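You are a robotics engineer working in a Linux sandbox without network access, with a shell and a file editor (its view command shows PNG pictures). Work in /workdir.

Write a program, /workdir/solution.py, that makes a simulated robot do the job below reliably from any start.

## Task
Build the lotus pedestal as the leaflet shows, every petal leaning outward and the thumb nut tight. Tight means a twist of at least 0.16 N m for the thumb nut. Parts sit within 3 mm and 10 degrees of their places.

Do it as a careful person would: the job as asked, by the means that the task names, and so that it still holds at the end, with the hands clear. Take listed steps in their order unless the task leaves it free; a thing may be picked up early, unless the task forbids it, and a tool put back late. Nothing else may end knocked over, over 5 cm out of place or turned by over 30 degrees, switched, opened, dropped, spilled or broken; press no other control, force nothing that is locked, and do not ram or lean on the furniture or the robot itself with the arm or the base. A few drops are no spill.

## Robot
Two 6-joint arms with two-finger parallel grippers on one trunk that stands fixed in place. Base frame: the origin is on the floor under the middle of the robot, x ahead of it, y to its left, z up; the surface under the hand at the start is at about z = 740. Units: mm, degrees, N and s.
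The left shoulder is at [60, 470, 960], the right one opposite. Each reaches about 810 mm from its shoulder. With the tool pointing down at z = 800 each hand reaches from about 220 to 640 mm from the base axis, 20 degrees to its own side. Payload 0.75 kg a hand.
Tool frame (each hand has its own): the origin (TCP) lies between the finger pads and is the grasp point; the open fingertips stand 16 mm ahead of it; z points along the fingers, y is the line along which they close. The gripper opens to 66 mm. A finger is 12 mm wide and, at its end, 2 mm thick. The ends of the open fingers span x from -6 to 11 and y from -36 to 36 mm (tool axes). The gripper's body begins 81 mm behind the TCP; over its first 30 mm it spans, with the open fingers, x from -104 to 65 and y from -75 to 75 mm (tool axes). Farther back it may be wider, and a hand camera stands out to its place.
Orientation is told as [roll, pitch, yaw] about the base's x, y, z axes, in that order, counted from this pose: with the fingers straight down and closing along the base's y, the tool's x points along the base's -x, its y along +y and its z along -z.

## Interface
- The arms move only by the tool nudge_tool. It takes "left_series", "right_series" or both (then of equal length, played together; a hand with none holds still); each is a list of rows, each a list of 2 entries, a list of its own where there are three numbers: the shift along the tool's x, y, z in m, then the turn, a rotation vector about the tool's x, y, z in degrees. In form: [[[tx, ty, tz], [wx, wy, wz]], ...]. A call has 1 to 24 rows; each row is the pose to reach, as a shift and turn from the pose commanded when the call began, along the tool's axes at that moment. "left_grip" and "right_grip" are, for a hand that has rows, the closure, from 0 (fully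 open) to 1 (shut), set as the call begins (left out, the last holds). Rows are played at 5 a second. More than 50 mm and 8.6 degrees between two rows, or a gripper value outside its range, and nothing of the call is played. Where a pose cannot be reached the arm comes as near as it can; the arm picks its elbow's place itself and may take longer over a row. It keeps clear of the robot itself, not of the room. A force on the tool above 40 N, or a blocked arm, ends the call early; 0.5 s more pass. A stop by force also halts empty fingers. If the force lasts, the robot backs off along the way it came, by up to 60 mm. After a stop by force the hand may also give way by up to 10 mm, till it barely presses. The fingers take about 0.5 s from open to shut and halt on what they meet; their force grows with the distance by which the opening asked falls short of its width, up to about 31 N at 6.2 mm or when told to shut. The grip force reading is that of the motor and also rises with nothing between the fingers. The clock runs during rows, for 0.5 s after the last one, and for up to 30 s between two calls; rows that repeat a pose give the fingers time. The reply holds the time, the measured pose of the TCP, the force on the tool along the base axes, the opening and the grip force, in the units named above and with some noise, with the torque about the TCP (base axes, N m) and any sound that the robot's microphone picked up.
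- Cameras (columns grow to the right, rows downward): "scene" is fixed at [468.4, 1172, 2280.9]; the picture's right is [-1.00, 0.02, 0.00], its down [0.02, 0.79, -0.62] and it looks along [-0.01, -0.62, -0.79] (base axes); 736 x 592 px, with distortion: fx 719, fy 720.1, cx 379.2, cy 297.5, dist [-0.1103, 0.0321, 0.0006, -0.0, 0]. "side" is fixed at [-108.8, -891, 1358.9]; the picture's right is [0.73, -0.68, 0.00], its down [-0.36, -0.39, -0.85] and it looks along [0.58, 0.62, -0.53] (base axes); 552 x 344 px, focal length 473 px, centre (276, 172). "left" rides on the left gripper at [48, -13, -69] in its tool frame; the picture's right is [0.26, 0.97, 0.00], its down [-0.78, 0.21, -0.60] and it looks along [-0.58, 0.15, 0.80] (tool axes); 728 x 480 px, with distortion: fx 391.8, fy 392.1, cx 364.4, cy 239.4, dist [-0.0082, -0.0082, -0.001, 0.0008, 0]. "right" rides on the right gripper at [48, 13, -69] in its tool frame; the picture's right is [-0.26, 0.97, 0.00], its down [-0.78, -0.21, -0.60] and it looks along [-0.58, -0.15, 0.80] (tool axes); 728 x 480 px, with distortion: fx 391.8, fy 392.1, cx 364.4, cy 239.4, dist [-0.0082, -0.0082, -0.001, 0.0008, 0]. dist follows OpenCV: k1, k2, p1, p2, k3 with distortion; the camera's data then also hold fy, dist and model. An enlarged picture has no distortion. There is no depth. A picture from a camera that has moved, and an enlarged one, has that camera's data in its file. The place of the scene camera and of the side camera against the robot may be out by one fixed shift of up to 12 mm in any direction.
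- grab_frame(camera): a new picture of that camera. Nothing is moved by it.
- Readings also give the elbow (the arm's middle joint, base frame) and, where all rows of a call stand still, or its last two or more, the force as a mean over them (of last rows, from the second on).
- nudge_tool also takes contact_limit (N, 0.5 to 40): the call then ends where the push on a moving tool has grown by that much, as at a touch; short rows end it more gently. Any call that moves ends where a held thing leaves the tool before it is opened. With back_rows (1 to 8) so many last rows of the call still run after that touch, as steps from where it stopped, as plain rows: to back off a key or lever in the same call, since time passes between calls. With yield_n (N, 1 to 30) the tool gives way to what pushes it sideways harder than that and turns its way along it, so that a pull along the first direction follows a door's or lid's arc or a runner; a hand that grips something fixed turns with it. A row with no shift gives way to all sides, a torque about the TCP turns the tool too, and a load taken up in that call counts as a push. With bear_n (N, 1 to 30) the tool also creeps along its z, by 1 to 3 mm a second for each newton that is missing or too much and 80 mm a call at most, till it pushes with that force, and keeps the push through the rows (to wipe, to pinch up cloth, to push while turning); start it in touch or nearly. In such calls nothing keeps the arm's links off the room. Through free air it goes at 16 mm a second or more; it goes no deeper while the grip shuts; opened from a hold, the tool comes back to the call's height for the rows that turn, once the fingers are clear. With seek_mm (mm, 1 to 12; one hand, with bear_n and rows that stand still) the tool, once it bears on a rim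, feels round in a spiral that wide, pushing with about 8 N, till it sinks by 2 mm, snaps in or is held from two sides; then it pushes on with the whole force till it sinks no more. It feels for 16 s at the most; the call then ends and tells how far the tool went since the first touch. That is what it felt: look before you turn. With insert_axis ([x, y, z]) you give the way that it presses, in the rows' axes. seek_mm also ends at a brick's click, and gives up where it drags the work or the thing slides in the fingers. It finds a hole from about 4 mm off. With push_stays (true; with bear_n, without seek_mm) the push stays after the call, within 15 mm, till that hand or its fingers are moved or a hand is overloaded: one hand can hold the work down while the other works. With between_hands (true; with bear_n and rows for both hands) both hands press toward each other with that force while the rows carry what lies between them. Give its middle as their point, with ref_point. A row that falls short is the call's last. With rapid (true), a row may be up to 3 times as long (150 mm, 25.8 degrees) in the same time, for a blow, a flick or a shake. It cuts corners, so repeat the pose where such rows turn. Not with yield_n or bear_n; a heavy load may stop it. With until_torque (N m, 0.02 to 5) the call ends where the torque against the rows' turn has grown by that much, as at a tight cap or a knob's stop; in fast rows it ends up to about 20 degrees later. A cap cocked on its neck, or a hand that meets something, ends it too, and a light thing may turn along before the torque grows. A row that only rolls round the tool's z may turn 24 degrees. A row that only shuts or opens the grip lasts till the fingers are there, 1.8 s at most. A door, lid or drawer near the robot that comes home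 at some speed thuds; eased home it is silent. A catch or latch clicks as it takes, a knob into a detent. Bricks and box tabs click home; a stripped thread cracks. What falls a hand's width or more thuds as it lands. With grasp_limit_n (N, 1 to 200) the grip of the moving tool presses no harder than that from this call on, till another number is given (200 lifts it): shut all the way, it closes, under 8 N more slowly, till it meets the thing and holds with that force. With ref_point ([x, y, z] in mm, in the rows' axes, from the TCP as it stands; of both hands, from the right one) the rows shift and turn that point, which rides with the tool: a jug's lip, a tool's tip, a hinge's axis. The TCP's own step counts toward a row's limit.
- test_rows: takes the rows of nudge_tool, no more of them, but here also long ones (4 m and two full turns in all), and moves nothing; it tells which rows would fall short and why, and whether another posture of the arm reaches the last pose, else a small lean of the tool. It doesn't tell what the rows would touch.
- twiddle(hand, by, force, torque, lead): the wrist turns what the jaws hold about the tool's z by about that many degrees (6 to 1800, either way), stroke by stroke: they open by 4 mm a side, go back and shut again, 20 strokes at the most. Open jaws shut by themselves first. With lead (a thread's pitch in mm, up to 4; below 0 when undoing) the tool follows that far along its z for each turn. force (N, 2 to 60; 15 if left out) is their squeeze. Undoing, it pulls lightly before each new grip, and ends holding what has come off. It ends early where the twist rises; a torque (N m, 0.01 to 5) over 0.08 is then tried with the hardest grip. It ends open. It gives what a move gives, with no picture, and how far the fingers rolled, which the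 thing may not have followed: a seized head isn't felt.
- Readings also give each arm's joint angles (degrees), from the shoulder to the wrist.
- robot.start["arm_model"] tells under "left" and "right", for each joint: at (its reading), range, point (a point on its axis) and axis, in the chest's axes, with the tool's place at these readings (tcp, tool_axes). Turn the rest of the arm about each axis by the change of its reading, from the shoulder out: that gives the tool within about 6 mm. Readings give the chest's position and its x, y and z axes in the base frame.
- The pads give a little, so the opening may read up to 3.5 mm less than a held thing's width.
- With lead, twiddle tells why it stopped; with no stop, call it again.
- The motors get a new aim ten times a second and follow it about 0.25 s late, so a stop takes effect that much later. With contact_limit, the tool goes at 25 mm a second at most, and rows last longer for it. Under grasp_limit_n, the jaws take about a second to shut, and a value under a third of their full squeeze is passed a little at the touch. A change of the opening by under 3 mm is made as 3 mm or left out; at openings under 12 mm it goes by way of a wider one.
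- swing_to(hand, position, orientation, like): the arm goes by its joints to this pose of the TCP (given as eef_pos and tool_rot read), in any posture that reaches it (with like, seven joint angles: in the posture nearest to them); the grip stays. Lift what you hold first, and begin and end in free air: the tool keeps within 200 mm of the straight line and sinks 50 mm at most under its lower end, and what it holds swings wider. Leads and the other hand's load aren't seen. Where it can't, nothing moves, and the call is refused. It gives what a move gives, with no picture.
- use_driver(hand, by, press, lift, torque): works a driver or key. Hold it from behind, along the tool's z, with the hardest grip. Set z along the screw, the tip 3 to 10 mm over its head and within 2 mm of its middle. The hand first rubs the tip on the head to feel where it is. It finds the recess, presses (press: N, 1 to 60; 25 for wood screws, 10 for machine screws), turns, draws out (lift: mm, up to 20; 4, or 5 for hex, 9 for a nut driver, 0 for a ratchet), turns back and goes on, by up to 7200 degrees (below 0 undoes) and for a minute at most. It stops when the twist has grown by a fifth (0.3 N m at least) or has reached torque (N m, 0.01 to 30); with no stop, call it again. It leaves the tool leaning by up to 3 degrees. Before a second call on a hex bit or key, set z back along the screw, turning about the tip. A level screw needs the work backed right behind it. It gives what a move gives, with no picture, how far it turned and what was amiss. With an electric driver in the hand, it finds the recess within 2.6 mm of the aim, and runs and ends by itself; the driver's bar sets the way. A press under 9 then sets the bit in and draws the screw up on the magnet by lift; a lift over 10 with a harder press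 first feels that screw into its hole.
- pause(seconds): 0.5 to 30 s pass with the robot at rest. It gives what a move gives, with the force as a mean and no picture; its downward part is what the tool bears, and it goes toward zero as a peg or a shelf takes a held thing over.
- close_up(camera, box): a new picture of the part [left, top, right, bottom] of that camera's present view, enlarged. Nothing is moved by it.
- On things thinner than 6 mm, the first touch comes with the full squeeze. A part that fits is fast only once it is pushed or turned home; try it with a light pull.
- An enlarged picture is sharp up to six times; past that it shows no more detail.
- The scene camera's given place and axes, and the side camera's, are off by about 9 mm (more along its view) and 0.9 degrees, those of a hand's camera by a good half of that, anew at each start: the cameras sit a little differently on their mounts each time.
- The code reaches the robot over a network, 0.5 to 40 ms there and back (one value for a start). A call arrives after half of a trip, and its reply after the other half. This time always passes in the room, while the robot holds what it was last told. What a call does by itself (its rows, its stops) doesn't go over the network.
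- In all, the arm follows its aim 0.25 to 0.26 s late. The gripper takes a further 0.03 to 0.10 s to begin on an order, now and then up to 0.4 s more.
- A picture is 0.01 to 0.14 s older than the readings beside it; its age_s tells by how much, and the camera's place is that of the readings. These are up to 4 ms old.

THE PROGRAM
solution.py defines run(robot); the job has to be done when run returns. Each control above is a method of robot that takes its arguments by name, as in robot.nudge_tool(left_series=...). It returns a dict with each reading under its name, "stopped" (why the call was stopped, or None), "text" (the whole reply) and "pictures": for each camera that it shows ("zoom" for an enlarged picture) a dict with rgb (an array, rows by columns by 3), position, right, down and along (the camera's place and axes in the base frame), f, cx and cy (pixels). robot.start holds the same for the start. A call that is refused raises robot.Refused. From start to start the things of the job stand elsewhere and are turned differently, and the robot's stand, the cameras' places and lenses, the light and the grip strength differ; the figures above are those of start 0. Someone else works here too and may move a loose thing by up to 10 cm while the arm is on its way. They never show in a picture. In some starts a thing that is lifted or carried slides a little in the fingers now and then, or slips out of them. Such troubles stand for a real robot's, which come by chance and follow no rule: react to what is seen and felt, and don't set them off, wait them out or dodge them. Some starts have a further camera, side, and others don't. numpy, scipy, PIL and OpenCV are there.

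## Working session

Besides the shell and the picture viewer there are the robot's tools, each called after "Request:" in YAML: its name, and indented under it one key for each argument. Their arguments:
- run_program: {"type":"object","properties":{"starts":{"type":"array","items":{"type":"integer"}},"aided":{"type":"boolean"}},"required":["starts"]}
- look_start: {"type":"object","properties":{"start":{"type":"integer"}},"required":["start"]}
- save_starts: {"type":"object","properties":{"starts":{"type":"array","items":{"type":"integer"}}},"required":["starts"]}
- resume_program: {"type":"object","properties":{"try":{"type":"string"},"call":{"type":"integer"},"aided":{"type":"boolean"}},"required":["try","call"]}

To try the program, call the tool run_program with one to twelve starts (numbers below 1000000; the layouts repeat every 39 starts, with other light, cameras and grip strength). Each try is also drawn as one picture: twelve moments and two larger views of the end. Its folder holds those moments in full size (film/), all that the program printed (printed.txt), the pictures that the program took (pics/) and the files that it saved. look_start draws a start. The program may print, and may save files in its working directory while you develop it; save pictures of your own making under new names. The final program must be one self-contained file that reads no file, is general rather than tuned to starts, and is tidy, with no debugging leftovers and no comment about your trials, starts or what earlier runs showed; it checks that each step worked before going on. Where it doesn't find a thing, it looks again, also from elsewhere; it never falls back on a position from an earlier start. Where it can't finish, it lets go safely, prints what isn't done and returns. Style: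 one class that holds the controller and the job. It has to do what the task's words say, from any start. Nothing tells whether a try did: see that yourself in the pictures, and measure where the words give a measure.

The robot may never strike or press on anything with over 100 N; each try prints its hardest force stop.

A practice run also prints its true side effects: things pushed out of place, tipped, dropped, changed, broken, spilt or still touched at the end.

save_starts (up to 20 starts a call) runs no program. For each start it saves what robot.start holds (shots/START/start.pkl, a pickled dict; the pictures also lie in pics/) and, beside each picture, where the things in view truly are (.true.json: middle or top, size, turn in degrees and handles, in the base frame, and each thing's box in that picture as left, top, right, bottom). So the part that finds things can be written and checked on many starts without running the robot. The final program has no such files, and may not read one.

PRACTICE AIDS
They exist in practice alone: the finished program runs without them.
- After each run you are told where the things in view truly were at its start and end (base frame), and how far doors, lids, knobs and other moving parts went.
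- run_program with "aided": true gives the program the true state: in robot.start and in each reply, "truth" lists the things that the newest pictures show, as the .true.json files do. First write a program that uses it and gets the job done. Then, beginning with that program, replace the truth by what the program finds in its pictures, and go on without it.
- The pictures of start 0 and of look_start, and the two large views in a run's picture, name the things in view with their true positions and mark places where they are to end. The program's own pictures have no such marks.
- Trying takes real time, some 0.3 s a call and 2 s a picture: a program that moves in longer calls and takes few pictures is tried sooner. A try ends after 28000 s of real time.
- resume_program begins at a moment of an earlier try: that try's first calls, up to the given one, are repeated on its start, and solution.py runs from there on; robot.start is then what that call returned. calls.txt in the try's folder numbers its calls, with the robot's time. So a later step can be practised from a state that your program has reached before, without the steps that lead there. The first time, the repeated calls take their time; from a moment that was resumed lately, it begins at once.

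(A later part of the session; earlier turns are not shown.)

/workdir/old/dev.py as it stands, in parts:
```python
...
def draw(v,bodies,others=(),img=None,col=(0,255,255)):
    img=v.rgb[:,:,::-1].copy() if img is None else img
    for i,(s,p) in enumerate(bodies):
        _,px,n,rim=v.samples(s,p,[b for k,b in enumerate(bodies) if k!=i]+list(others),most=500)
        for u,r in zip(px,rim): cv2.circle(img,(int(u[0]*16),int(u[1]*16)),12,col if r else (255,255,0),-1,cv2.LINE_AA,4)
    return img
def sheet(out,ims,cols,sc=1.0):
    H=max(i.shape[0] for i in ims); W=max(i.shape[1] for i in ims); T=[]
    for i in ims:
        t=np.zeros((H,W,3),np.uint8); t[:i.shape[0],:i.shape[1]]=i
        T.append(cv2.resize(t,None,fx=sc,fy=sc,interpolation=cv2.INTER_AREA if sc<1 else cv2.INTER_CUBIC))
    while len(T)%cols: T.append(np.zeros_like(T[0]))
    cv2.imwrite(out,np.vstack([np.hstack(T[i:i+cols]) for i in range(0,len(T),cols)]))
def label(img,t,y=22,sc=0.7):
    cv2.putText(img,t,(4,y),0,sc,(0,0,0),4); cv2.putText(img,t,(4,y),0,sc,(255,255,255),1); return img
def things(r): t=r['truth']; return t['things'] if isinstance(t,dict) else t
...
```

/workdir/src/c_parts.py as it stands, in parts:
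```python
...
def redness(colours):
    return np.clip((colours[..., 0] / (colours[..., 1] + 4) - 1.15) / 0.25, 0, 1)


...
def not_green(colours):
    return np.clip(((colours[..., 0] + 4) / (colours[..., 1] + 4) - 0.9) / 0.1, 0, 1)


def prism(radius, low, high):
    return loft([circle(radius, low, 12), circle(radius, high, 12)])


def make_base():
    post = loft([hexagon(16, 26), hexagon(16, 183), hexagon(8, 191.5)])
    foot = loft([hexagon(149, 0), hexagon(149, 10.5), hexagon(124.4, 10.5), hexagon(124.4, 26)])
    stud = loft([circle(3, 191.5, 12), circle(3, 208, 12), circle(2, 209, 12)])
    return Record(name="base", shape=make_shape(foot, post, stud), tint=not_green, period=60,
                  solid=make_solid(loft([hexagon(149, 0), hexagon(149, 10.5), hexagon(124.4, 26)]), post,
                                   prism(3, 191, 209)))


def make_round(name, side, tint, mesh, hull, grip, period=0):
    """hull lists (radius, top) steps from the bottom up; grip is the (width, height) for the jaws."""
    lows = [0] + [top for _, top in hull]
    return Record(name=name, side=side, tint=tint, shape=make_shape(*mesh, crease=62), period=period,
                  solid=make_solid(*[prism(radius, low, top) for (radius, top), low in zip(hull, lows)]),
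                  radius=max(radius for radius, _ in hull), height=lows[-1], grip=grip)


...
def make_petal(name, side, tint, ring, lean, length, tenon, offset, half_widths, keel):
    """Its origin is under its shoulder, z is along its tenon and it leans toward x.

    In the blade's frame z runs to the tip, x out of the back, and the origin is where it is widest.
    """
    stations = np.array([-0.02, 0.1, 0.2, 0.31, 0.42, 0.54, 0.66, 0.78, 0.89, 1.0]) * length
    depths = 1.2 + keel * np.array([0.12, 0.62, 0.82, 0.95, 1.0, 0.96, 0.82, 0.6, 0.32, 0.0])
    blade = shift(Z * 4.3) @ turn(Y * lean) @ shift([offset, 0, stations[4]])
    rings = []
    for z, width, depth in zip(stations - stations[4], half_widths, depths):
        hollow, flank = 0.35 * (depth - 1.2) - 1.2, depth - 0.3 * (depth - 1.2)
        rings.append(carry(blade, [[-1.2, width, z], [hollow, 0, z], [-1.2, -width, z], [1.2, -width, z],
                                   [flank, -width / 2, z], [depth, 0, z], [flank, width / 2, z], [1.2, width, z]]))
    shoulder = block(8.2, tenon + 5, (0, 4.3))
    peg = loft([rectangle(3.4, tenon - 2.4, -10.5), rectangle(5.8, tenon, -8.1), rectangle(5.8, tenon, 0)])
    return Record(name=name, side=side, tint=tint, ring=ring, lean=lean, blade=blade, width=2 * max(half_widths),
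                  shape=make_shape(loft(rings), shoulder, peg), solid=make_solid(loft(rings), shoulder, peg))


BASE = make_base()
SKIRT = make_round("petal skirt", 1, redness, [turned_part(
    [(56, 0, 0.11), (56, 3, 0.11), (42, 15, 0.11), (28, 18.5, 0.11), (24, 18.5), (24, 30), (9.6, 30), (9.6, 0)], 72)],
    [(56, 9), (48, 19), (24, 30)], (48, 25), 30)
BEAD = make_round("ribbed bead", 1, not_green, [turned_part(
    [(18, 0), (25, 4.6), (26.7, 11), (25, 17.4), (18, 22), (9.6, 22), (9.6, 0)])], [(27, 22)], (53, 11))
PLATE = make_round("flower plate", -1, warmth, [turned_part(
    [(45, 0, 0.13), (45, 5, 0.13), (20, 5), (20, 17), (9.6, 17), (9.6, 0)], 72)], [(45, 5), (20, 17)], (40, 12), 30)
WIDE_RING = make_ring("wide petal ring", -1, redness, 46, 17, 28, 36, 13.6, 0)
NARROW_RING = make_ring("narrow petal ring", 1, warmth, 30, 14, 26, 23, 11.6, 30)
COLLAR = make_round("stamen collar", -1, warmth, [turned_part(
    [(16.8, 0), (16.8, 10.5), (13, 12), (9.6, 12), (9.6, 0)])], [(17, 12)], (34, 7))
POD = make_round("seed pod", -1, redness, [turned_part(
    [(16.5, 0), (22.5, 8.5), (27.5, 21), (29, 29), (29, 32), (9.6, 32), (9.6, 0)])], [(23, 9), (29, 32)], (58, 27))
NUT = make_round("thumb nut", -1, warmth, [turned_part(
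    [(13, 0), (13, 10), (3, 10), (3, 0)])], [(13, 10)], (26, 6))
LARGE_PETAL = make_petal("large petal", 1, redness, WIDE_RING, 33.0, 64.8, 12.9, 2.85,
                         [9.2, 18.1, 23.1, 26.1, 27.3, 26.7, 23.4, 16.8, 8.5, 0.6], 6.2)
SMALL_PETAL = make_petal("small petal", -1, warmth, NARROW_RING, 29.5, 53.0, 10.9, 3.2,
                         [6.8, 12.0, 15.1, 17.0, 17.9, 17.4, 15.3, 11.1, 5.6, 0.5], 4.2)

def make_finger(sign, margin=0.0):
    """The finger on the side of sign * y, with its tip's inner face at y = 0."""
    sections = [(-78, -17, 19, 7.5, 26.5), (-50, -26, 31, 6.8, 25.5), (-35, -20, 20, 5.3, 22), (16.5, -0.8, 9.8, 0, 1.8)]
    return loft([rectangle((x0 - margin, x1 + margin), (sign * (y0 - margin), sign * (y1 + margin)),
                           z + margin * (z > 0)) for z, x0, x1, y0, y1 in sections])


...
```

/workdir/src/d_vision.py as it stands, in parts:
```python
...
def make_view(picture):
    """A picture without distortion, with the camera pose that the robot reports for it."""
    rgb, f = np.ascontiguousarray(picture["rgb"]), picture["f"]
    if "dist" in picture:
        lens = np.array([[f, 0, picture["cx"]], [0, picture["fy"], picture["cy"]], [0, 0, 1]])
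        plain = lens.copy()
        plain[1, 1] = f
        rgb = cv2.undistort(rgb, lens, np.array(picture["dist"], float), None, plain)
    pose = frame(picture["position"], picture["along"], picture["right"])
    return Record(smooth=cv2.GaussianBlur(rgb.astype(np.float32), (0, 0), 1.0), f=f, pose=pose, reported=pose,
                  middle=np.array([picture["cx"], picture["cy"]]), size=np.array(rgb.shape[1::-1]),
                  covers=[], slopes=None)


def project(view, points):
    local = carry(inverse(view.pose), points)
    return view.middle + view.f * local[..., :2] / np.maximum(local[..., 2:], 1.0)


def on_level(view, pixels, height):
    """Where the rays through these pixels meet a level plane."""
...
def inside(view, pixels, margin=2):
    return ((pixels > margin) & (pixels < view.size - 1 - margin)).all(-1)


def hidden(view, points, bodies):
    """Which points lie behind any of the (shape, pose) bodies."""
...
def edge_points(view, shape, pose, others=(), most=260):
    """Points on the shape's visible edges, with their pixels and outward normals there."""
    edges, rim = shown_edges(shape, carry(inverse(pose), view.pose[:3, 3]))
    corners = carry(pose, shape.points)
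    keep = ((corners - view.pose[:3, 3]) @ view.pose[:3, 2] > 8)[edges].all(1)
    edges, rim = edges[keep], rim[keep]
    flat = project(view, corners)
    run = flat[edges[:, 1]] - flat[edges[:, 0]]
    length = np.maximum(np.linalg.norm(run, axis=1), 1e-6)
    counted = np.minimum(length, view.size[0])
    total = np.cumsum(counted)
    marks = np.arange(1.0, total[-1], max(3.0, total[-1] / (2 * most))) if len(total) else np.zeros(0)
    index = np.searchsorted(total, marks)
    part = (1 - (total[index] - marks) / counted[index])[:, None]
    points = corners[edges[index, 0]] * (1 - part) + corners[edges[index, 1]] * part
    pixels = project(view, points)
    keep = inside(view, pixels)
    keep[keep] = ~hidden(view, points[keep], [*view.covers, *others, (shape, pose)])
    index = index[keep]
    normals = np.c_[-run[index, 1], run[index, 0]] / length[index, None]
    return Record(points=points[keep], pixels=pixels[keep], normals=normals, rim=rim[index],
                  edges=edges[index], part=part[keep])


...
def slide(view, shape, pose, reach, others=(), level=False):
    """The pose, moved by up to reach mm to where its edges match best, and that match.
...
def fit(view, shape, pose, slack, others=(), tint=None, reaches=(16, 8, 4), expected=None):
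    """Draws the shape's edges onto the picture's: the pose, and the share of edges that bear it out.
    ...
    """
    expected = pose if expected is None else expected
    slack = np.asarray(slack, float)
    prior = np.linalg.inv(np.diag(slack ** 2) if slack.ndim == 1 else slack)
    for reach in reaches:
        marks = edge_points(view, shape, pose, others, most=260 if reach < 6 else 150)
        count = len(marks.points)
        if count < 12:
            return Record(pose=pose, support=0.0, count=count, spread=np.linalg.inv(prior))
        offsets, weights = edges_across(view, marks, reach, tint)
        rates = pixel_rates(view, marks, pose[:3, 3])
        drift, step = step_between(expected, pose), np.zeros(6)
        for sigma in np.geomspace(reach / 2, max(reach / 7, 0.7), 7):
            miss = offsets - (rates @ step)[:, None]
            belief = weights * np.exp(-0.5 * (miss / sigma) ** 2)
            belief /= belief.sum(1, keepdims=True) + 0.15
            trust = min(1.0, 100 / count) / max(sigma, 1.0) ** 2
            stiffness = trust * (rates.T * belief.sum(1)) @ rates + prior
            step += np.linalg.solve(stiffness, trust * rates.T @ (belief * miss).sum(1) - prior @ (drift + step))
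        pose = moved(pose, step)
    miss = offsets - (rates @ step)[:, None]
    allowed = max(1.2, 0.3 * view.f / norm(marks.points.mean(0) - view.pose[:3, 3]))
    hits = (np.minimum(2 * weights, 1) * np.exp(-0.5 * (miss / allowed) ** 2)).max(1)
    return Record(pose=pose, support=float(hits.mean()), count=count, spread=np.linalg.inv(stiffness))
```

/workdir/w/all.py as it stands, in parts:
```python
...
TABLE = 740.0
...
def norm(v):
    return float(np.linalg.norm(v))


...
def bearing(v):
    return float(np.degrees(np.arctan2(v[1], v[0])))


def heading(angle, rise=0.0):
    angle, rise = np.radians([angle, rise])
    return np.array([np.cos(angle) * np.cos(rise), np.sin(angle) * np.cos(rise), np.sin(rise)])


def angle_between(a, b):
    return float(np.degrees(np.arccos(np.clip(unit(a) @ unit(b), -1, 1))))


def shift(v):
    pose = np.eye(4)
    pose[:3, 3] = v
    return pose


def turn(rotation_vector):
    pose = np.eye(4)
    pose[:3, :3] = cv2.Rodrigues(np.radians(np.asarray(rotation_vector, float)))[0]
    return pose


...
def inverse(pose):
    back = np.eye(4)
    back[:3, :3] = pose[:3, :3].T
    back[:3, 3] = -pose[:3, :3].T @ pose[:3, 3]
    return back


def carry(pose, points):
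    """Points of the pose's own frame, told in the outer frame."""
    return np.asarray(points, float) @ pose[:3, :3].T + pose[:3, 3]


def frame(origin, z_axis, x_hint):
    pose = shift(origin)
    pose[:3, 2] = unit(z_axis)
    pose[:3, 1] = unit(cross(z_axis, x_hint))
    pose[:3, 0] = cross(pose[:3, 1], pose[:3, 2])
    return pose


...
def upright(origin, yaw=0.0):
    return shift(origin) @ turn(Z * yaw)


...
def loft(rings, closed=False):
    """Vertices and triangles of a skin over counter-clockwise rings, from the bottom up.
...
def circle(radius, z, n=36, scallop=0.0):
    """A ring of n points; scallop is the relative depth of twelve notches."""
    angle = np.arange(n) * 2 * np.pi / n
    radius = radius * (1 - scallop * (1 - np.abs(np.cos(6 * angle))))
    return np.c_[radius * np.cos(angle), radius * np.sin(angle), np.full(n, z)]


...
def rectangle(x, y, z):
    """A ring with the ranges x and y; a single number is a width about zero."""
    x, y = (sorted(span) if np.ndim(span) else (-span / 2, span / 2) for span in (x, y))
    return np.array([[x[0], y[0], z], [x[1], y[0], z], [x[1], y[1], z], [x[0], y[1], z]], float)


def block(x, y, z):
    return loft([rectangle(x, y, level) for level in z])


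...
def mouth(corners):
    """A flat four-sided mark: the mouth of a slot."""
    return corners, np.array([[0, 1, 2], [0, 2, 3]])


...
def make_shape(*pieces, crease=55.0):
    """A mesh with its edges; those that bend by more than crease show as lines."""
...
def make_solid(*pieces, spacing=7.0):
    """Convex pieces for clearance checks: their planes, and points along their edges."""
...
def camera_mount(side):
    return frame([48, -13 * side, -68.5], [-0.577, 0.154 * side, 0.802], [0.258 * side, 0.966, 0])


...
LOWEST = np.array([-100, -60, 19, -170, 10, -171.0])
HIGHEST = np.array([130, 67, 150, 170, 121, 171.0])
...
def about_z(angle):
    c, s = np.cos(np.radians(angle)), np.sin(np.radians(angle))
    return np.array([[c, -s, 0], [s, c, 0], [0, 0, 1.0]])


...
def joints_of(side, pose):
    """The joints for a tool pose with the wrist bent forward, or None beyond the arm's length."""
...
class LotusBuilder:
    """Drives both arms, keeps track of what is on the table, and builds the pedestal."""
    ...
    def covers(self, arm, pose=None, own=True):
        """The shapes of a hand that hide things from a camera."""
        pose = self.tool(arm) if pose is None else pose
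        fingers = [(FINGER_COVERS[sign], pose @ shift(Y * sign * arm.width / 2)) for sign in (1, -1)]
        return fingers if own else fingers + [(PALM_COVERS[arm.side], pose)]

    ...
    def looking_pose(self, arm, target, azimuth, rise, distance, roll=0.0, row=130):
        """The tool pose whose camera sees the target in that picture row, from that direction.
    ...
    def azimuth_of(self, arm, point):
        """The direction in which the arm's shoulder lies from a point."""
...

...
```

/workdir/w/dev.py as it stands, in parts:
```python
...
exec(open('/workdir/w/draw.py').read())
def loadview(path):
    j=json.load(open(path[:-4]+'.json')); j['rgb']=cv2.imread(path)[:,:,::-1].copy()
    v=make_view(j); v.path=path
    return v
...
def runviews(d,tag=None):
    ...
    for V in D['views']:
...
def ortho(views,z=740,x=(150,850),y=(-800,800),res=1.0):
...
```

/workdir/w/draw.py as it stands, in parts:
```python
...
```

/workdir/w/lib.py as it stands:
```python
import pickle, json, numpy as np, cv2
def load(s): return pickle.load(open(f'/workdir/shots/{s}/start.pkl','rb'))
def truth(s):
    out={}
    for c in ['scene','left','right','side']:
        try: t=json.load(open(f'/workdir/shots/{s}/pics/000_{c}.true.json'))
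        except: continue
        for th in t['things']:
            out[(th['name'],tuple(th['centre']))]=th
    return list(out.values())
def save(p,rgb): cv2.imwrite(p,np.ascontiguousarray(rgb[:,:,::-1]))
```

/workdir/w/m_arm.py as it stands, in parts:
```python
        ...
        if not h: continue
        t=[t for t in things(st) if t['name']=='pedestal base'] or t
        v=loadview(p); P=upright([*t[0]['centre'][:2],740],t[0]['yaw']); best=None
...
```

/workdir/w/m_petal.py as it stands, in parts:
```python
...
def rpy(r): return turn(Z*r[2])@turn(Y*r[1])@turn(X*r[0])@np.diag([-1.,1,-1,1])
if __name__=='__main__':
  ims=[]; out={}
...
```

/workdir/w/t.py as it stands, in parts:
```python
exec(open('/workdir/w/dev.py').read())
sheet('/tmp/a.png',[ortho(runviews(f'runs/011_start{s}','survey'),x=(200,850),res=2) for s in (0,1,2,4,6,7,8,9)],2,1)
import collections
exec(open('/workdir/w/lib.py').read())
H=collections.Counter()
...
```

View /tmp/a.png

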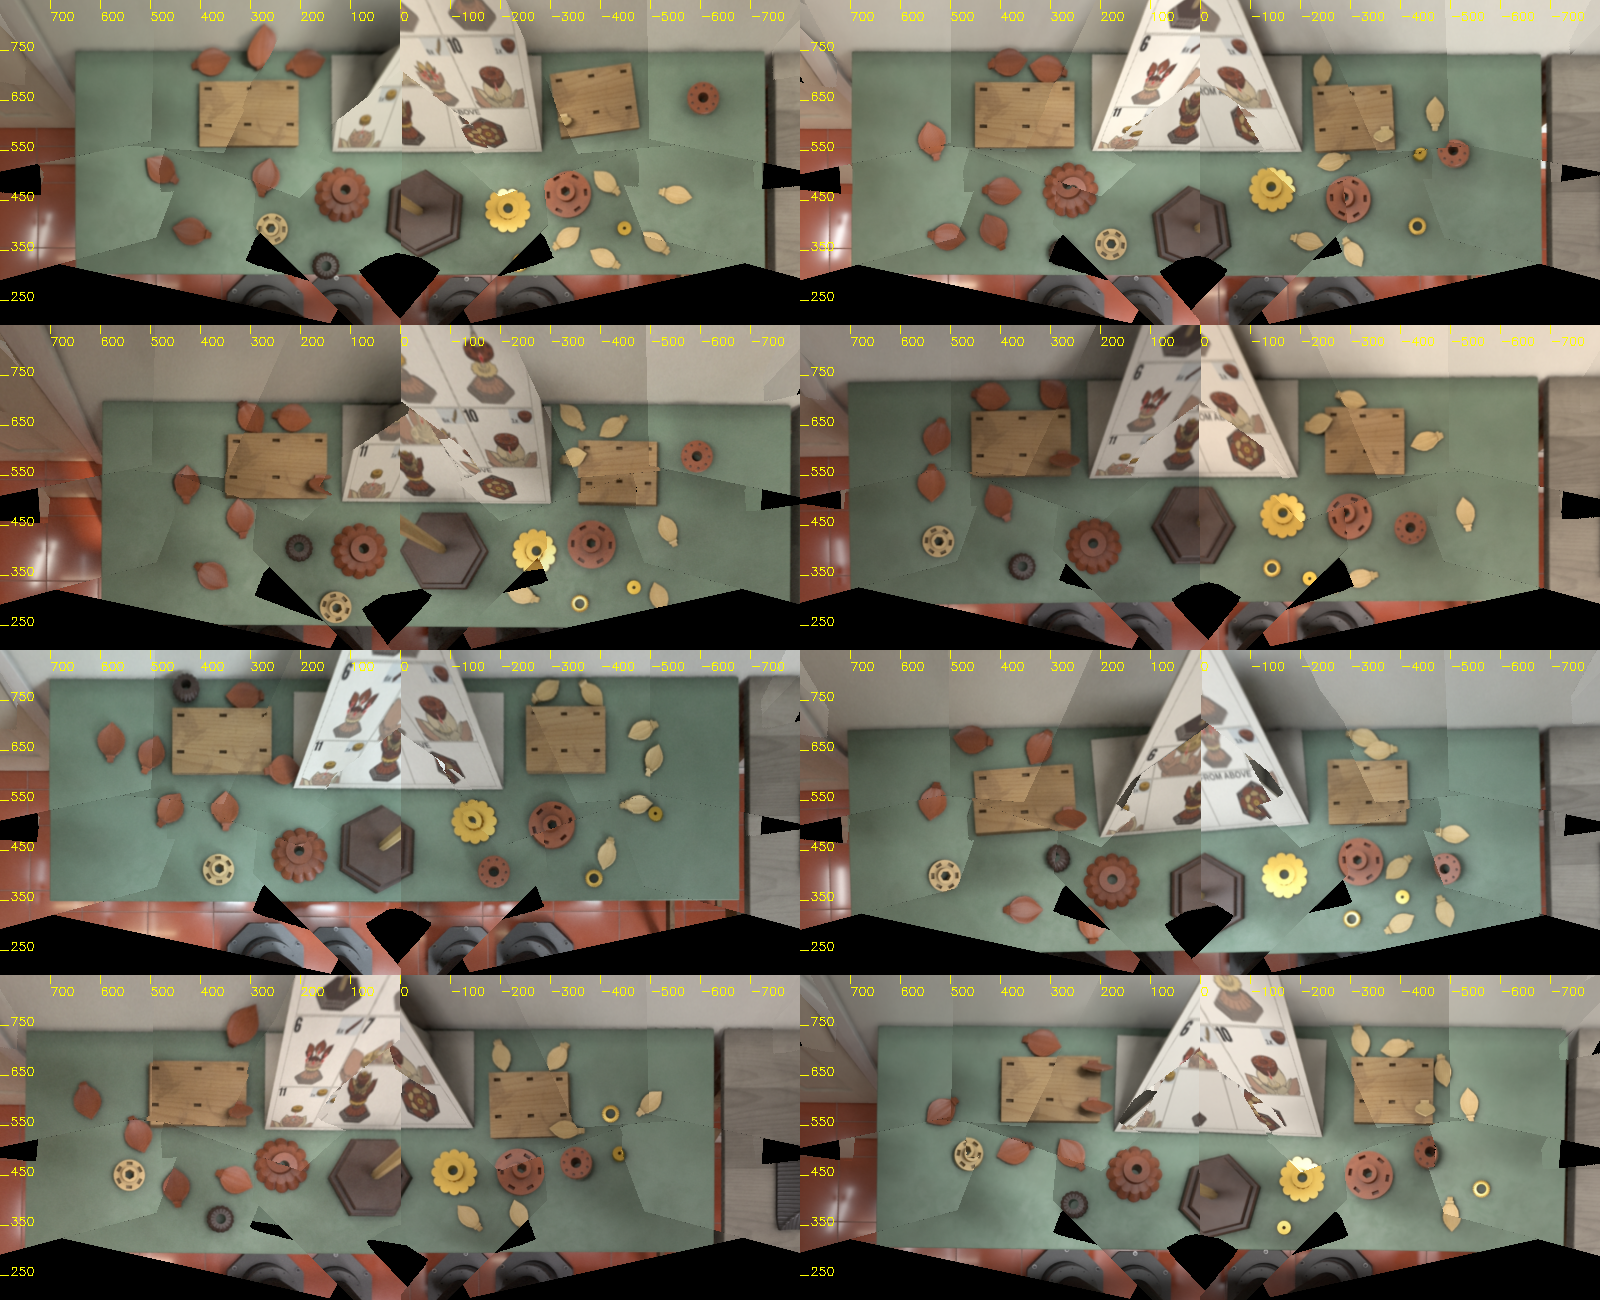

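```bash
cd /workdir; python3 - <<'E'
s=open('src/c_parts.py').read()
s=s.replace('''def prism(radius''','''def greenness(colours):
    return (1 - not_green(colours)) * np.clip(((colours[..., 1] + 4) / (colours[..., 2] + 4) - 1.0) / 0.04, 0, 1)


def prism(radius''')
s=s.replace('''    return Record(name="base", shape=make_shape(foot, post, stud), tint=not_green, period=60,
''','''    return Record(name="base", shape=make_shape(foot, post, stud), tint=not_green, count=1, period=60,
''')
s=s.replace('''shape=make_shape(*mesh, crease=62), period=period,''','''shape=make_shape(*mesh, crease=62), count=1, period=period,''')
s=s.replace('''ring=ring, lean=lean, blade=blade, width=2 * max(half_widths),
                  shape=make_shape(loft(rings), shoulder, peg), solid=make_solid(loft(rings), shoulder, peg))
''','''count=6, ring=ring, lean=lean, blade=blade,
                  width=2 * max(half_widths), shape=make_shape(loft(rings), shoulder, peg),
                  solid=make_solid(loft(rings), shoulder, peg, spacing=5))


def make_rack(name, width, pitch, slot_width):
    """A plank with slots, in which petals stand leaning toward the robot."""
    slots = [upright([x, y, 17.5], 180) for x in (-22.2, 47.8) for y in (-pitch, 0, pitch)]
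    plank = block(124, width, (0, 17.5))
    mouths = [mouth(carry(slot, rectangle(6.5, slot_width, 0.02))) for slot in slots]
    return Record(name=name, tint=warmth, count=1, slots=slots, height=17.5, shape=make_shape(plank, *mouths),
                  solid=make_solid(plank, spacing=12))
''')
s=s.replace('''[(13, 0), (13, 10), (3, 10), (3, 0)])], [(13, 10)], (26, 6))''','''[(13.2, 0), (13.2, 11), (2.8, 11), (2.8, 0)])], [(13.2, 11)], (26, 6))''')
s=s.replace('''

def make_finger''','''LOOSE = [SKIRT, BEAD, PLATE, WIDE_RING, NARROW_RING, COLLAR, POD, NUT, LARGE_PETAL, SMALL_PETAL]
PETALS = [LARGE_PETAL, SMALL_PETAL]
RACKS = [make_rack("large rack", 194, 81, 13.6), make_rack("small rack", 156, 62, 11.6)]
LEAFLET_STAND = loft([rectangle((0, 191), 423, 0), rectangle((148, 150), 423, 255)])
LEAFLET = Record(name="leaflet", tint=not_green, count=1, shape=make_shape(LEAFLET_STAND),
                 solid=make_solid(LEAFLET_STAND, spacing=14))
WALL_SOLID = make_solid(block((0, 300), 2400, (-200, 900)), spacing=600)
PLATFORM_SOLID = make_solid(block((-300, 175), 1300, (700, 840)), spacing=40)


def make_finger''',1)
open('src/c_parts.py','w').write(s)
s=open('src/d_vision.py').read()
s=s.replace('''    marks = np.arange(1.0, total[-1], max(3.0, total[-1] / (2 * most))) if len(total) else np.zeros(0)
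''','''    spacing = max(3.0, counted.sum() / (2 * most))
    marks = np.arange(1.0, counted.sum(), spacing)
''')
s=s.replace('''rim=rim[index],
                  edges''','''rim=rim[index],
                  length=len(index) * spacing, share=len(index) / max(len(marks), 1),
                  edges''')
s=s.replace("count=count, spread=np.linalg.inv(prior))","count=count, length=0.0, share=0.0, spread=np.linalg.inv(prior))")
s=s.replace("support=float(hits.mean()), count=count, spread","support=float(hits.mean()), count=count, length=marks.length, share=marks.share,\n                  spread")
s=s.replace("covers=[], slopes=None)","covers=[], slopes=None, odd=None)")
s+='''# ---------------------------------------------------------------- telling things apart

ON_A_LEVEL = [8, 8, 1.2, 0.6, 0.6, 12]
ANYHOW = [8, 8, 8, 14, 14, 14]
BETWEEN_VIEWS = np.diag([1.2, 1.2, 1.2, 0.5, 0.5, 0.5]) ** 2


def is_one_of(thing, things):
    return any(thing is other for other in things)


def middle_of(thing):
    return carry(thing.pose, thing.kind.solid.middle)


def rested(kind, pose, level):
    """The pose, lowered or raised until the part rests on that level."""
    return shift(Z * (level - carry(pose, kind.shape.points)[:, 2].min())) @ pose


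def usual_attitudes(kind):
    if is_one_of(kind, PETALS):
        return [frame([0, 0, 0], heading(yaw), -Z) @ inverse(kind.blade) for yaw in range(0, 360, 15)]
    if is_one_of(kind, RACKS):
        return [turn(Z * yaw) for yaw in range(-20, 21, 4)]
    return [turn(Z * yaw) for yaw in range(0, max(kind.period, 1), 10)]


def odd_attitudes(kind):
    """How a part may lean on others or lie after a fall."""
    if is_one_of(kind, PETALS):
        tilts = [heading(way) * tilt for tilt in (25, 50, 75) for way in range(0, 360, 60 if tilt < 40 else 45)]
        return [turn(tilt) @ flat for tilt in tilts + [X * 180] for flat in usual_attitudes(kind)[::2]]
    if is_one_of(kind, RACKS) or kind is BASE:
        return []
    return [turn(X * 180) @ usual for usual in usual_attitudes(kind)] + [
        turn(heading(way) * tilt) for tilt in (25, 90, 155) for way in range(0, 360, 30)]


def fit_across(views, kind, pose, slack, others, first_reach=10):
    """Fits a part in each view that shows it, in turn; the support is the mean over these."""
    fits = []
    for view in views:
        reach = int(np.clip(first_reach * view.f / norm(pose[:3, 3] - view.pose[:3, 3]) / 2, 8, 40))
        found = fit(view, kind.shape, pose, slack, others, kind.tint, (reach, reach * 2 // 3, reach // 3 + 2, 4))
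        if found.share > (0.3 if fits else 0.0):
            fits.append(found)
            if found.support > 0.45:
                pose, slack, first_reach = found.pose, found.spread + BETWEEN_VIEWS, 8
    shares = np.array([found.share for found in fits])
    support = float(shares @ [found.support for found in fits] / shares.sum()) if fits else 0.0
    return Record(kind=kind, pose=pose, spread=np.diag(np.square(slack)) if np.ndim(slack) == 1 else slack,
                  support=support, length=fits[0].length if fits else 0.0, share=shares.max(initial=0.0))


def best_match(views, guesses, reach, others, tried=5):
    """The (kind, pose, slack) guess that explains most of the edges about it, fitted."""
    slid = [(*slide(views[0], kind.shape, pose, reach or kind.solid.radius * 0.7 + 6, others, level=True), kind, slack)
            for kind, pose, slack in guesses]
    slid.sort(key=lambda entry: -entry[1])
    chosen = [entry for index, entry in enumerate(slid)
              if sum(earlier[2] is entry[2] for earlier in slid[:index]) < tried and entry[1] > 0.45 * slid[0][1]]
    fits = [fit_across(views, kind, pose, slack, others) for pose, _, kind, slack in chosen]
    return max(fits, key=merit, default=None)


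def merit(found):
    return (found.support - 0.5) * np.sqrt(found.length) if found else -np.inf


def identify(views, pixel, kinds, others, level=TABLE, reach=None):
    """What shows at a pixel of the first view, or None."""
    def guesses(attitudes, slack, lift):
        for kind in kinds:
            for attitude in attitudes(kind):
                pose = rested(kind, attitude, level + lift)
                middle = carry(pose, kind.solid.middle * ([1, 1, 0] if kind is BASE else 1))
                yield kind, shift(on_level(views[0], pixel, middle[2]) - middle) @ pose, slack

    found = best_match(views, guesses(usual_attitudes, ON_A_LEVEL, 0), reach, others)
    if found is not None and found.support > 0.5 and is_one_of(found.kind, PETALS):
        freed = fit_across(views, found.kind, found.pose, ANYHOW, others)
        found = freed if freed.support > found.support + 0.04 else found
    if reach is None and (found is None or found.support < 0.8):
        odd = best_match(views, guesses(odd_attitudes, ANYHOW, 2), reach, others, tried=12)
        if odd is not None and merit(odd) > merit(found) * 1.15:
            found = odd
    return found if found is not None and found.support > 0.6 and found.share > 0.25 else None


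def outline_of_table(views):
    """The ranges of x and y that the green top covers, along its own sides, and its yaw."""
    cells = np.dstack([*np.meshgrid(np.arange(150, 900, 3.0), np.arange(-900, 900, 3.0)), np.full((600, 250), TABLE)])
    green = np.zeros(cells.shape[:2], np.uint8)
    for view in views:
        mask = cv2.morphologyEx((greenness(view.smooth) > 0.5).astype(np.uint8), cv2.MORPH_OPEN, np.ones((7, 7)))
        green |= cv2.remap(mask, project(view, cells).astype(np.float32), None, cv2.INTER_NEAREST)
    _, labels, sizes, _ = cv2.connectedComponentsWithStats(green)
    points = cells[(labels > 0) & (sizes[labels, 4] > 2000)]
    yaw = min(np.arange(-12, 12.1, 0.25), key=lambda angle: np.ptp(np.percentile(points @ heading(angle), [0.3, 99.7])))
    return np.percentile(points @ about_z(yaw)[:, :2], [0.2, 99.8], axis=0).T, yaw


'''
open('src/d_vision.py','w').write(s)
E
cat > src/h_find.py <<'E'
    # ------------------------------------------------------------ finding things

    def shapes(self, spare=()):
        return [(thing.kind.shape, thing.pose) for thing in self.things if not is_one_of(thing, spare)]

    def all_of(self, *kinds):
        return [thing for thing in self.things if is_one_of(thing.kind, kinds)]

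    def missing(self, kinds):
        held = [arm.load.kind for arm in self.arms.values() if arm.load]
        return [kind for kind in kinds if len(self.all_of(kind)) + is_one_of(kind, held) < kind.count]

    def forget(self, thing):
        self.things = [other for other in self.things if other is not thing]

    def add(self, found):
        """Takes a found thing in, unless it would lie inside a known one."""
        if found is None or any(norm(middle_of(found) - middle_of(other)) < 12 for other in self.things):
            return False
        found.placed, found.failures = False, 0
        self.things.append(found)
        return True

    def views_of(self, point, views, most=3):
        """Those views that show a point, the ones that have it nearest to their free middle first."""
        clear = [view for view in views if inside(view, project(view, point), 15)
                 and not hidden(view, point[None], view.covers + [(t.kind.shape, t.pose) for t in self.all_of(LEAFLET)])[0]]
        return sorted(clear, key=lambda view: norm(project(view, point) - view.size * [0.5, 0.3]))[:most]

    def odd_places(self, view):
        """How densely a view shows, about each place, something on the table that isn't known (quarter size)."""
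        pixels = np.dstack(np.meshgrid(np.arange(0, view.size[0], 4), np.arange(0, view.size[1], 4)))
        colours, points = view.smooth[::4, ::4], on_level(view, pixels, TABLE)
        local = carry(inverse(self.table), points)
        within = (local[..., 0] > 4 - self.table_size[0]) & (np.abs(local[..., 1]) < self.table_size[1] / 2 - 12)
        red = redness(colours) > 0.9
        odd = within & ((local[..., 0] < -4) & (not_green(colours) > 0.5) | (local[..., 0] < 40) & red)
        odd[odd] = ~hidden(view, points[odd], view.covers + self.shapes(self.all_of(*RACKS)))
        on_rack = odd & (colours[..., 0] < 1.6 * colours[..., 1])
        odd[on_rack] = ~hidden(view, points[on_rack], [(rack.kind.shape, rack.pose) for rack in self.all_of(*RACKS)])
        scale = view.f / norm(on_level(view, view.middle, TABLE) - view.pose[:3, 3]) / 4
        return cv2.GaussianBlur(odd.astype(np.float32), (0, 0), 7 * scale) if odd.any() else odd * 0.0, scale

    def discover(self, views):
        """Finds the things in the views that aren't known yet."""
        for least in (0.9, 0.55, 0.3):
            for view in views:
                tried = []
                for _ in range(14):
                    density, scale = self.odd_places(view)
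                    for place in tried:
                        cv2.circle(density, place, int(22 * scale), 0, -1)
                    _, most, _, place = cv2.minMaxLoc(cv2.GaussianBlur(density, (0, 0), 2 * scale))
                    pixel = np.array(place) * 4.0
                    colours = cv2.getRectSubPix(view.smooth, (int(60 * scale) + 1,) * 2, tuple(pixel))
                    kinds = [kind for kind in self.missing([*RACKS, *LOOSE]) if kind.tint(colours).mean() > 0.12]
                    if most < least:
                        break
                    tried.append(place)
                    seeing = self.views_of(on_level(view, pixel, TABLE + 8), views)
                    if kinds and (is_one_of(view, seeing[:2]) or least < 0.5):
                        more = [other for other in seeing if other is not view][:2]
                        self.add(identify([view, *more], pixel, kinds, self.shapes()))
        for rack in self.all_of(*RACKS):
            self.search_rack(rack, self.views_of(middle_of(rack), views))

    def search_rack(self, rack, views):
        """Petals on a rack have nearly its colour, so they are sought by their edges alone."""
        top = rack.pose[2, 3] + rack.kind.height
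        for first in range(len(views)):
            ordered = views[first:] + views[:first]
            for kind in PETALS:
                for slot in rack.kind.slots:
                    if self.missing([kind]):
                        standing = [(kind, rack.pose @ slot @ turn(Y * 4), [2, 2, 1.5, 3, 3, 3])]
                        found = best_match(ordered, standing, 4, self.shapes([rack]))
                        self.add(found if found and found.support > 0.65 and found.share > 0.4 else None)
                while self.missing([kind]) and self.add(identify(ordered, project(ordered[0], middle_of(rack)), [kind],
                                                                 self.shapes(), top, reach=100)):
                    pass

    def map_room(self, views):
        """Finds the table's top, the wall behind it and the leaflet."""
        (along, across), yaw = outline_of_table(views)
        self.table = upright(about_z(yaw) @ [along[1], across.mean(), TABLE], yaw)
        self.table_size = along[1] - along[0], across[1] - across[0]
        self.fixtures = [(WALL_SOLID, self.table), (PLATFORM_SOLID, np.eye(4))]
        guess = self.table @ shift(X * -200)
        guesses = [(LEAFLET, guess @ turn(Z * angle), ON_A_LEVEL) for angle in range(-9, 10, 3)]
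        near = sorted(views, key=lambda view: -edge_points(view, LEAFLET.shape, guess).length)[:4]
        found = [best_match(near[k:] + near[:k], guesses, 70, self.shapes(), 2) for k in range(len(near))]
        self.add(max(found, key=lambda match: match.support if match else 0))

E
cat > w/d1.py <<'E'
exec(open('/workdir/w/dev.py').read()); exec(open('/workdir/w/lib.py').read().replace('def load','def load0'))
KN={'base':'pedestal base'}
def fake(d):
    b=LotusBuilder.__new__(LotusBuilder); b.things=[]; b.fixtures=[]; b.arms={}
    return b
def one(d):
    s=int(d.split('start')[1]); V=runviews(d,'survey'); b=fake(d); T=truth(s%39); t0=time.process_time()
    tb=[t for t in T if t['name']=='pedestal base'][0]
    f=fit_across(b.views_of(np.array([*tb['centre'][:2],760.]),V),BASE,upright([*tb['centre'][:2],740],tb['yaw']+30),ON_A_LEVEL,[])
    f2=fit_across(b.views_of(np.array([*tb['centre'][:2],760.]),V),BASE,upright([*tb['centre'][:2],740],tb['yaw']),ON_A_LEVEL,[])
    b.add(max(f,f2,key=merit)); b.map_room(V); b.discover(V)
    out=[f"{s}: {time.process_time()-t0:.0f}s table {b.table[:2,3].round()} {bearing(b.table[:2,0]):.1f} {np.round(b.table_size)} missing {[(k.name,k.count-len(b.all_of(k))) for k in b.missing([LEAFLET,*RACKS,*LOOSE])]}"]
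    for t in T:
        c=[x for x in b.things if KN.get(x.kind.name,x.kind.name)==t['name']]
        if not c or 'base' in t['name']: continue
        x=min(c,key=lambda x:norm(middle_of(x)-t['centre'])); e=middle_of(x)-t['centre']; tl=angle_between(x.pose[:3,2],Z)
        if norm(e[:2])>12 or abs(e[2])>5 or abs(tl-t.get('tilt',0))>8: out.append(f"   {t['name']} {t['centre']} tilt {t.get('tilt')} err {e.round()} tilt {tl:.0f} sup {x.support:.2f}")
    out.append('   low: '+' '.join(f"{x.kind.name}:{x.support:.2f}" for x in b.things if x.support<0.75))
    im=ortho(V,x=(200,850),res=2)
    for x in b.things:
        p=carry(x.pose,x.kind.shape.points); h=cv2.convexHull(np.c_[(800-p[:,1])/2,(850-p[:,0])/2].astype(np.int32)); cv2.polylines(im,[h],True,(0,255,255) if x.support>0.75 else (255,0,255),1)
    sheet(f'/tmp/v{s}.jpg',[label(draw(v,b.shapes()),str(k)) for k,v in enumerate(V)],4,1)
    pickle.dump([(x.kind.name,x.pose,x.support) for x in b.things]+[('table',b.table,b.table_size)],open(f'/tmp/things{s}.pkl','wb'))
    return '\n'.join(out),label(im,str(s),60)
if __name__=='__main__':
    from multiprocessing import Pool
    R=Pool(2).map(one,sys.argv[1:],1)
    for o,_ in R: print(o)
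    sheet('/tmp/a.png',[i for _,i in R],2)
E
time python3 w/d1.py runs/011_start*
```

```text
0: 24s table [749. -40.] -0.2 [ 445. 1374.] missing [('stamen collar', 1)]
   low: base:0.74 leaflet:0.64 flower plate:0.75
1: 35s table [744.   8.] 0.0 [ 444. 1371.] missing []
   ribbed bead [345.0, 282.0, 751.0] tilt 0 err [135. -54.   0.] tilt 96 sup 0.62
   low: leaflet:0.73 small petal:0.71 ribbed bead:0.62
2: 17s table [693. -94.] -0.2 [ 444. 1373.] missing []
   stamen collar [300.0, -360.0, 746.0] tilt 0 err [-7.  2. -9.] tilt 12 sup 0.87
   low: base:0.74 leaflet:0.68 large petal:0.67
4: 22s table [740.  15.] 0.5 [ 442. 1374.] missing []
   small petal [350.0, -279.0, 746.0] tilt 60 err [ -5. -44.  -1.] tilt 60 sup 0.88
   low: leaflet:0.75 large petal:0.66 small petal:0.67
6: 19s table [798.  12.] 0.0 [ 450. 1374.] missing []
   large petal [607.0, 236.0, 754.0] tilt 73 err [ 0. -2. -6.] tilt 91 sup 0.94
   low: leaflet:0.74 large rack:0.60
7: 26s table [699.  12.] 0.0 [ 453. 1380.] missing []
   stamen collar [317.0, -302.0, 746.0] tilt 0 err [ -5.   2. -14.] tilt 160 sup 0.84
   small petal [651.0, -361.0, 746.0] tilt 62 err [ 0.  5. -9.] tilt 62 sup 0.80
   low: base:0.69 leaflet:0.70 wide petal ring:0.64 large petal:0.69
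8: 16s table [740.  61.] 0.2 [ 445. 1373.] missing []
   large petal [574.0, 324.0, 781.0] tilt 5 err [-5. -0. -6.] tilt 6 sup 0.65
   low: large petal:0.65
9: 27s table [749. -43.] -0.2 [ 447. 1374.] missing []
   low: leaflet:0.72 large rack:0.72 large petal:0.70 large petal:0.73 small petal:0.70
real	1m47.751s
user	3m14.776s
sys	0m0.574s
```

View /tmp/a.png

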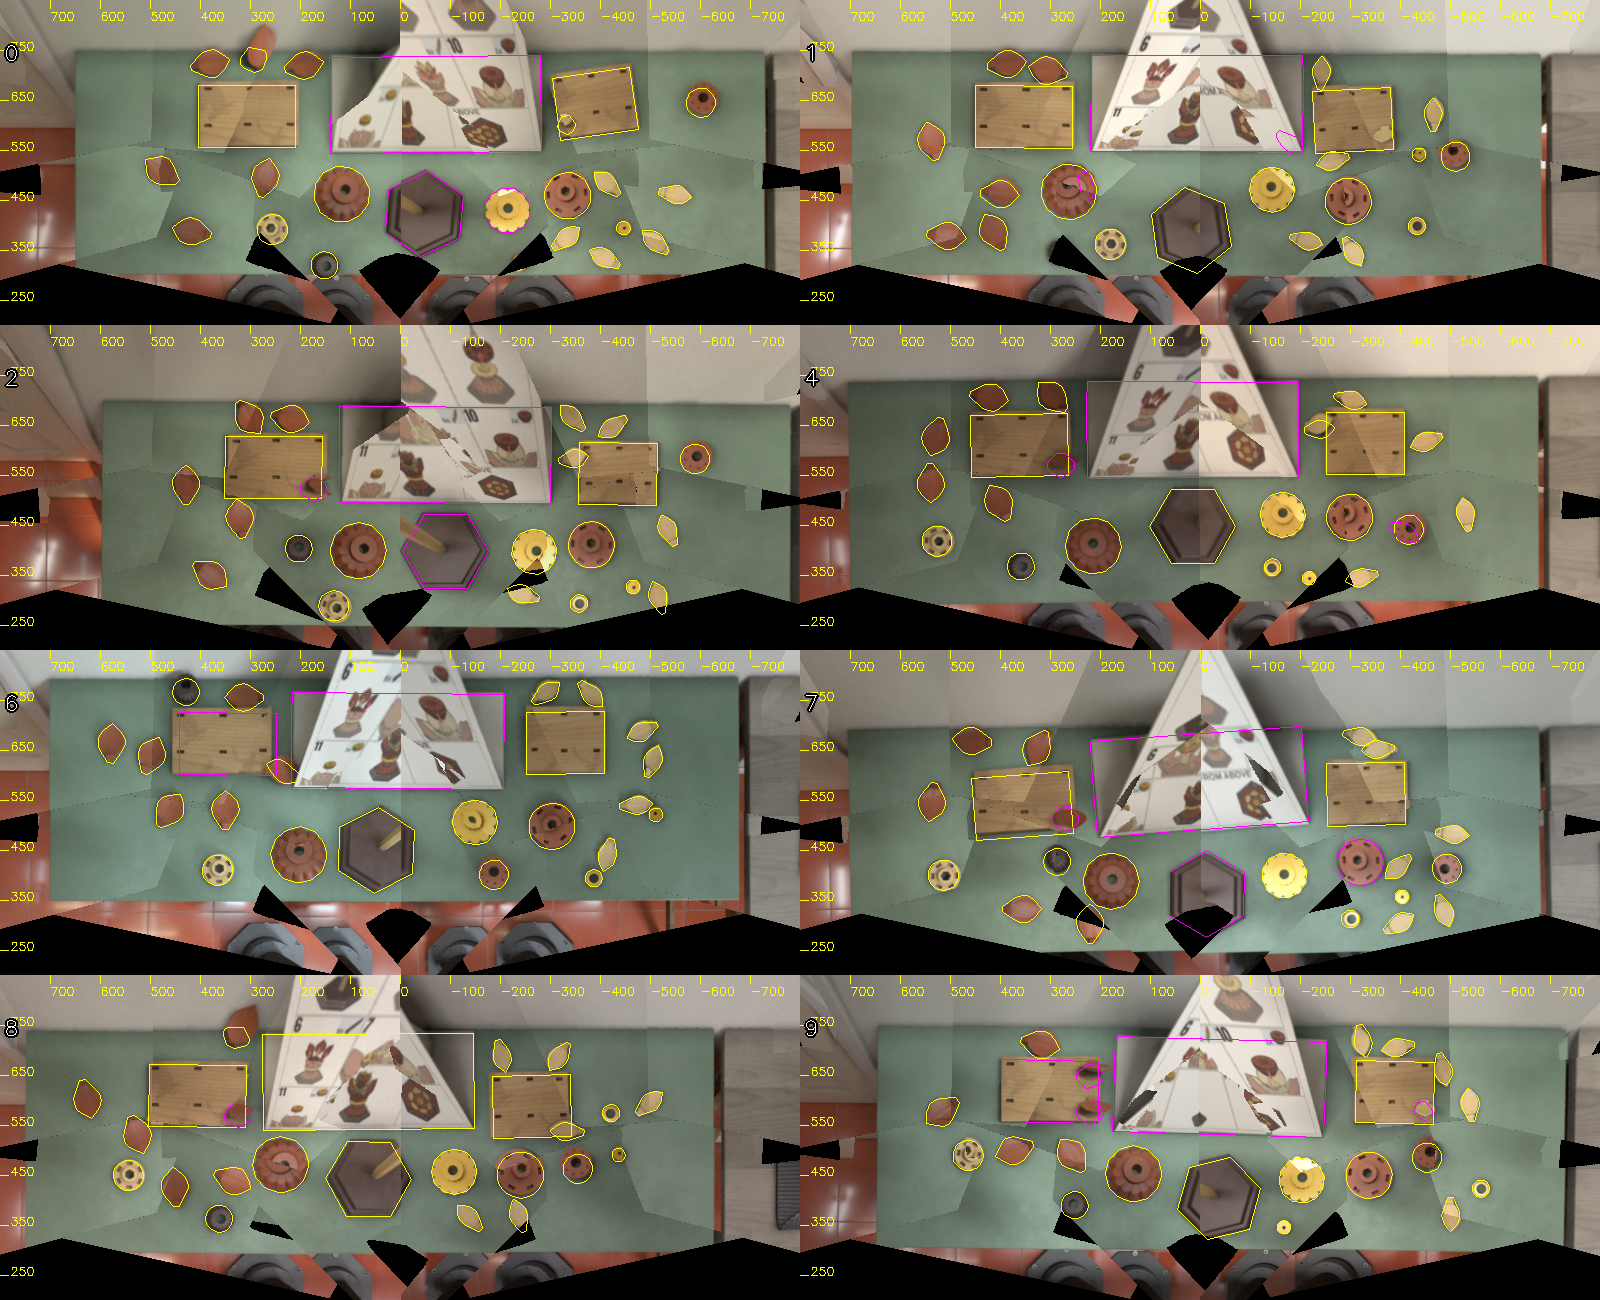

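```bash
cd /workdir; cat > w/t.py <<'E'
exec(open('/workdir/w/dev.py').read())
b=LotusBuilder.__new__(LotusBuilder); a=Record(side=1,offsets=np.zeros(6),mount=np.eye(4),lens=dict(f=391.8,cx=364.4,cy=239.4,rgb=np.zeros((480,728,3))),width=66)
G=np.array([[x,y,748] for x in range(235,810,15) for y in range(20,700,15) if not(x>590 and y<130) and (y<660)],float)
C=[]
for x in range(280,760,50):
  for y in range(130,620,50):
    for rise in (60,70,80,88):
      for d in (330,380):
        for roll in (180,150,-150,0,30,-30):
            t=np.array([x,y,740.]); P=b.looking_pose(a,t,b.azimuth_of(a,t),rise,d,roll,150); q=joints_of(1,P)
            if q is None or (q<LOWEST+6).any() or (q>HIGHEST-6).any() or P[0,3]>600 or P[2,3]<990: continue
            v=Record(pose=P@camera_mount(1),f=391.8,middle=np.array([364.4,239.4]),size=np.array([728,480])); r=v.pose[:3,3]-G; R=np.linalg.norm(r,axis=1)
            m=np.full((480,728),255,np.uint8)
            for s,T in b.covers(a,P): cv2.fillConvexPoly(m,cv2.convexHull(np.clip(project(v,carry(T,s.points)),-5000,5000).astype(np.int32)),0)
            m=cv2.erode(np.pad(m,1),np.ones((45,45),np.uint8))[1:-1,1:-1]
            ok=(cv2.remap(m,project(v,G)[None].astype(np.float32),None,0)[0]>0)&(R<520)&(r[:,2]/R>0.62)
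            C.append(((x,y,rise,d,roll),ok,q))
M=np.array([c[1] for c in C]).astype(int); print(M.shape)
val=np.array([0,3,4,4.2,4.2,4.2,4.2,4.2,4.2,4.2])
for n in (5,6):
    best=None; rng=np.random.default_rng(0)
    for tr in range(6):
        S=list(rng.integers(0,len(C),n))
        for it in range(4):
            for k in range(n):
                base=M[S].sum(0)-M[S[k]]; S[k]=int((M@(val[base+1]-val[base])).argmax())
        c=M[S].sum(0); sc=val[c].sum()
        if best is None or sc>best[0]: best=sc,S,c
    print(n,[(best[2]>=k).mean() for k in (1,2)]); [print(C[k][0],C[k][2].round()) for k in best[1]]; print(G[best[2]==0][::6,:2].tolist())
E
time python3 w/t.py
```

```text
(1213, 1557)
5 [np.float64(0.9820166987797045), np.float64(0.6377649325626205)]
(280, 180, 88, 380, 150) [ 46.  15.  77.  10. 108.  10.]
(530, 330, 88, 380, 30) [  9.   7.  90.  16.  63. 123.]
(330, 330, 88, 380, 150) [ 20.   3.  93.   9. 104.   8.]
(480, 480, 88, 380, 150) [ -7.  28.  58.  11. 114.  12.]
(630, 380, 70, 380, -150) [ 15.  29.  56. -12.  97. -38.]
[[235.0, 20.0], [250.0, 650.0], [295.0, 35.0], [640.0, 155.0], [805.0, 155.0]]
6 [np.float64(0.98330122029544), np.float64(0.8240205523442518)]
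(330, 330, 88, 380, 150) [ 20.   3.  93.   9. 104.   8.]
(580, 580, 88, 380, -30) [  -5.   15.   79.  -16.   66. -154.]
(630, 380, 70, 380, -150) [ 15.  29.  56. -12.  97. -38.]
(280, 180, 88, 380, 150) [ 46.  15.  77.  10. 108.  10.]
(580, 130, 88, 380, -30) [  39.   36.   44.  -14.   78. -159.]
(480, 480, 88, 380, 150) [ -7.  28.  58.  11. 114.  12.]
[[235.0, 20.0], [415.0, 620.0], [445.0, 620.0], [475.0, 650.0], [805.0, 155.0]]
real	0m2.056s
user	0m2.437s
sys	0m0.140s
```

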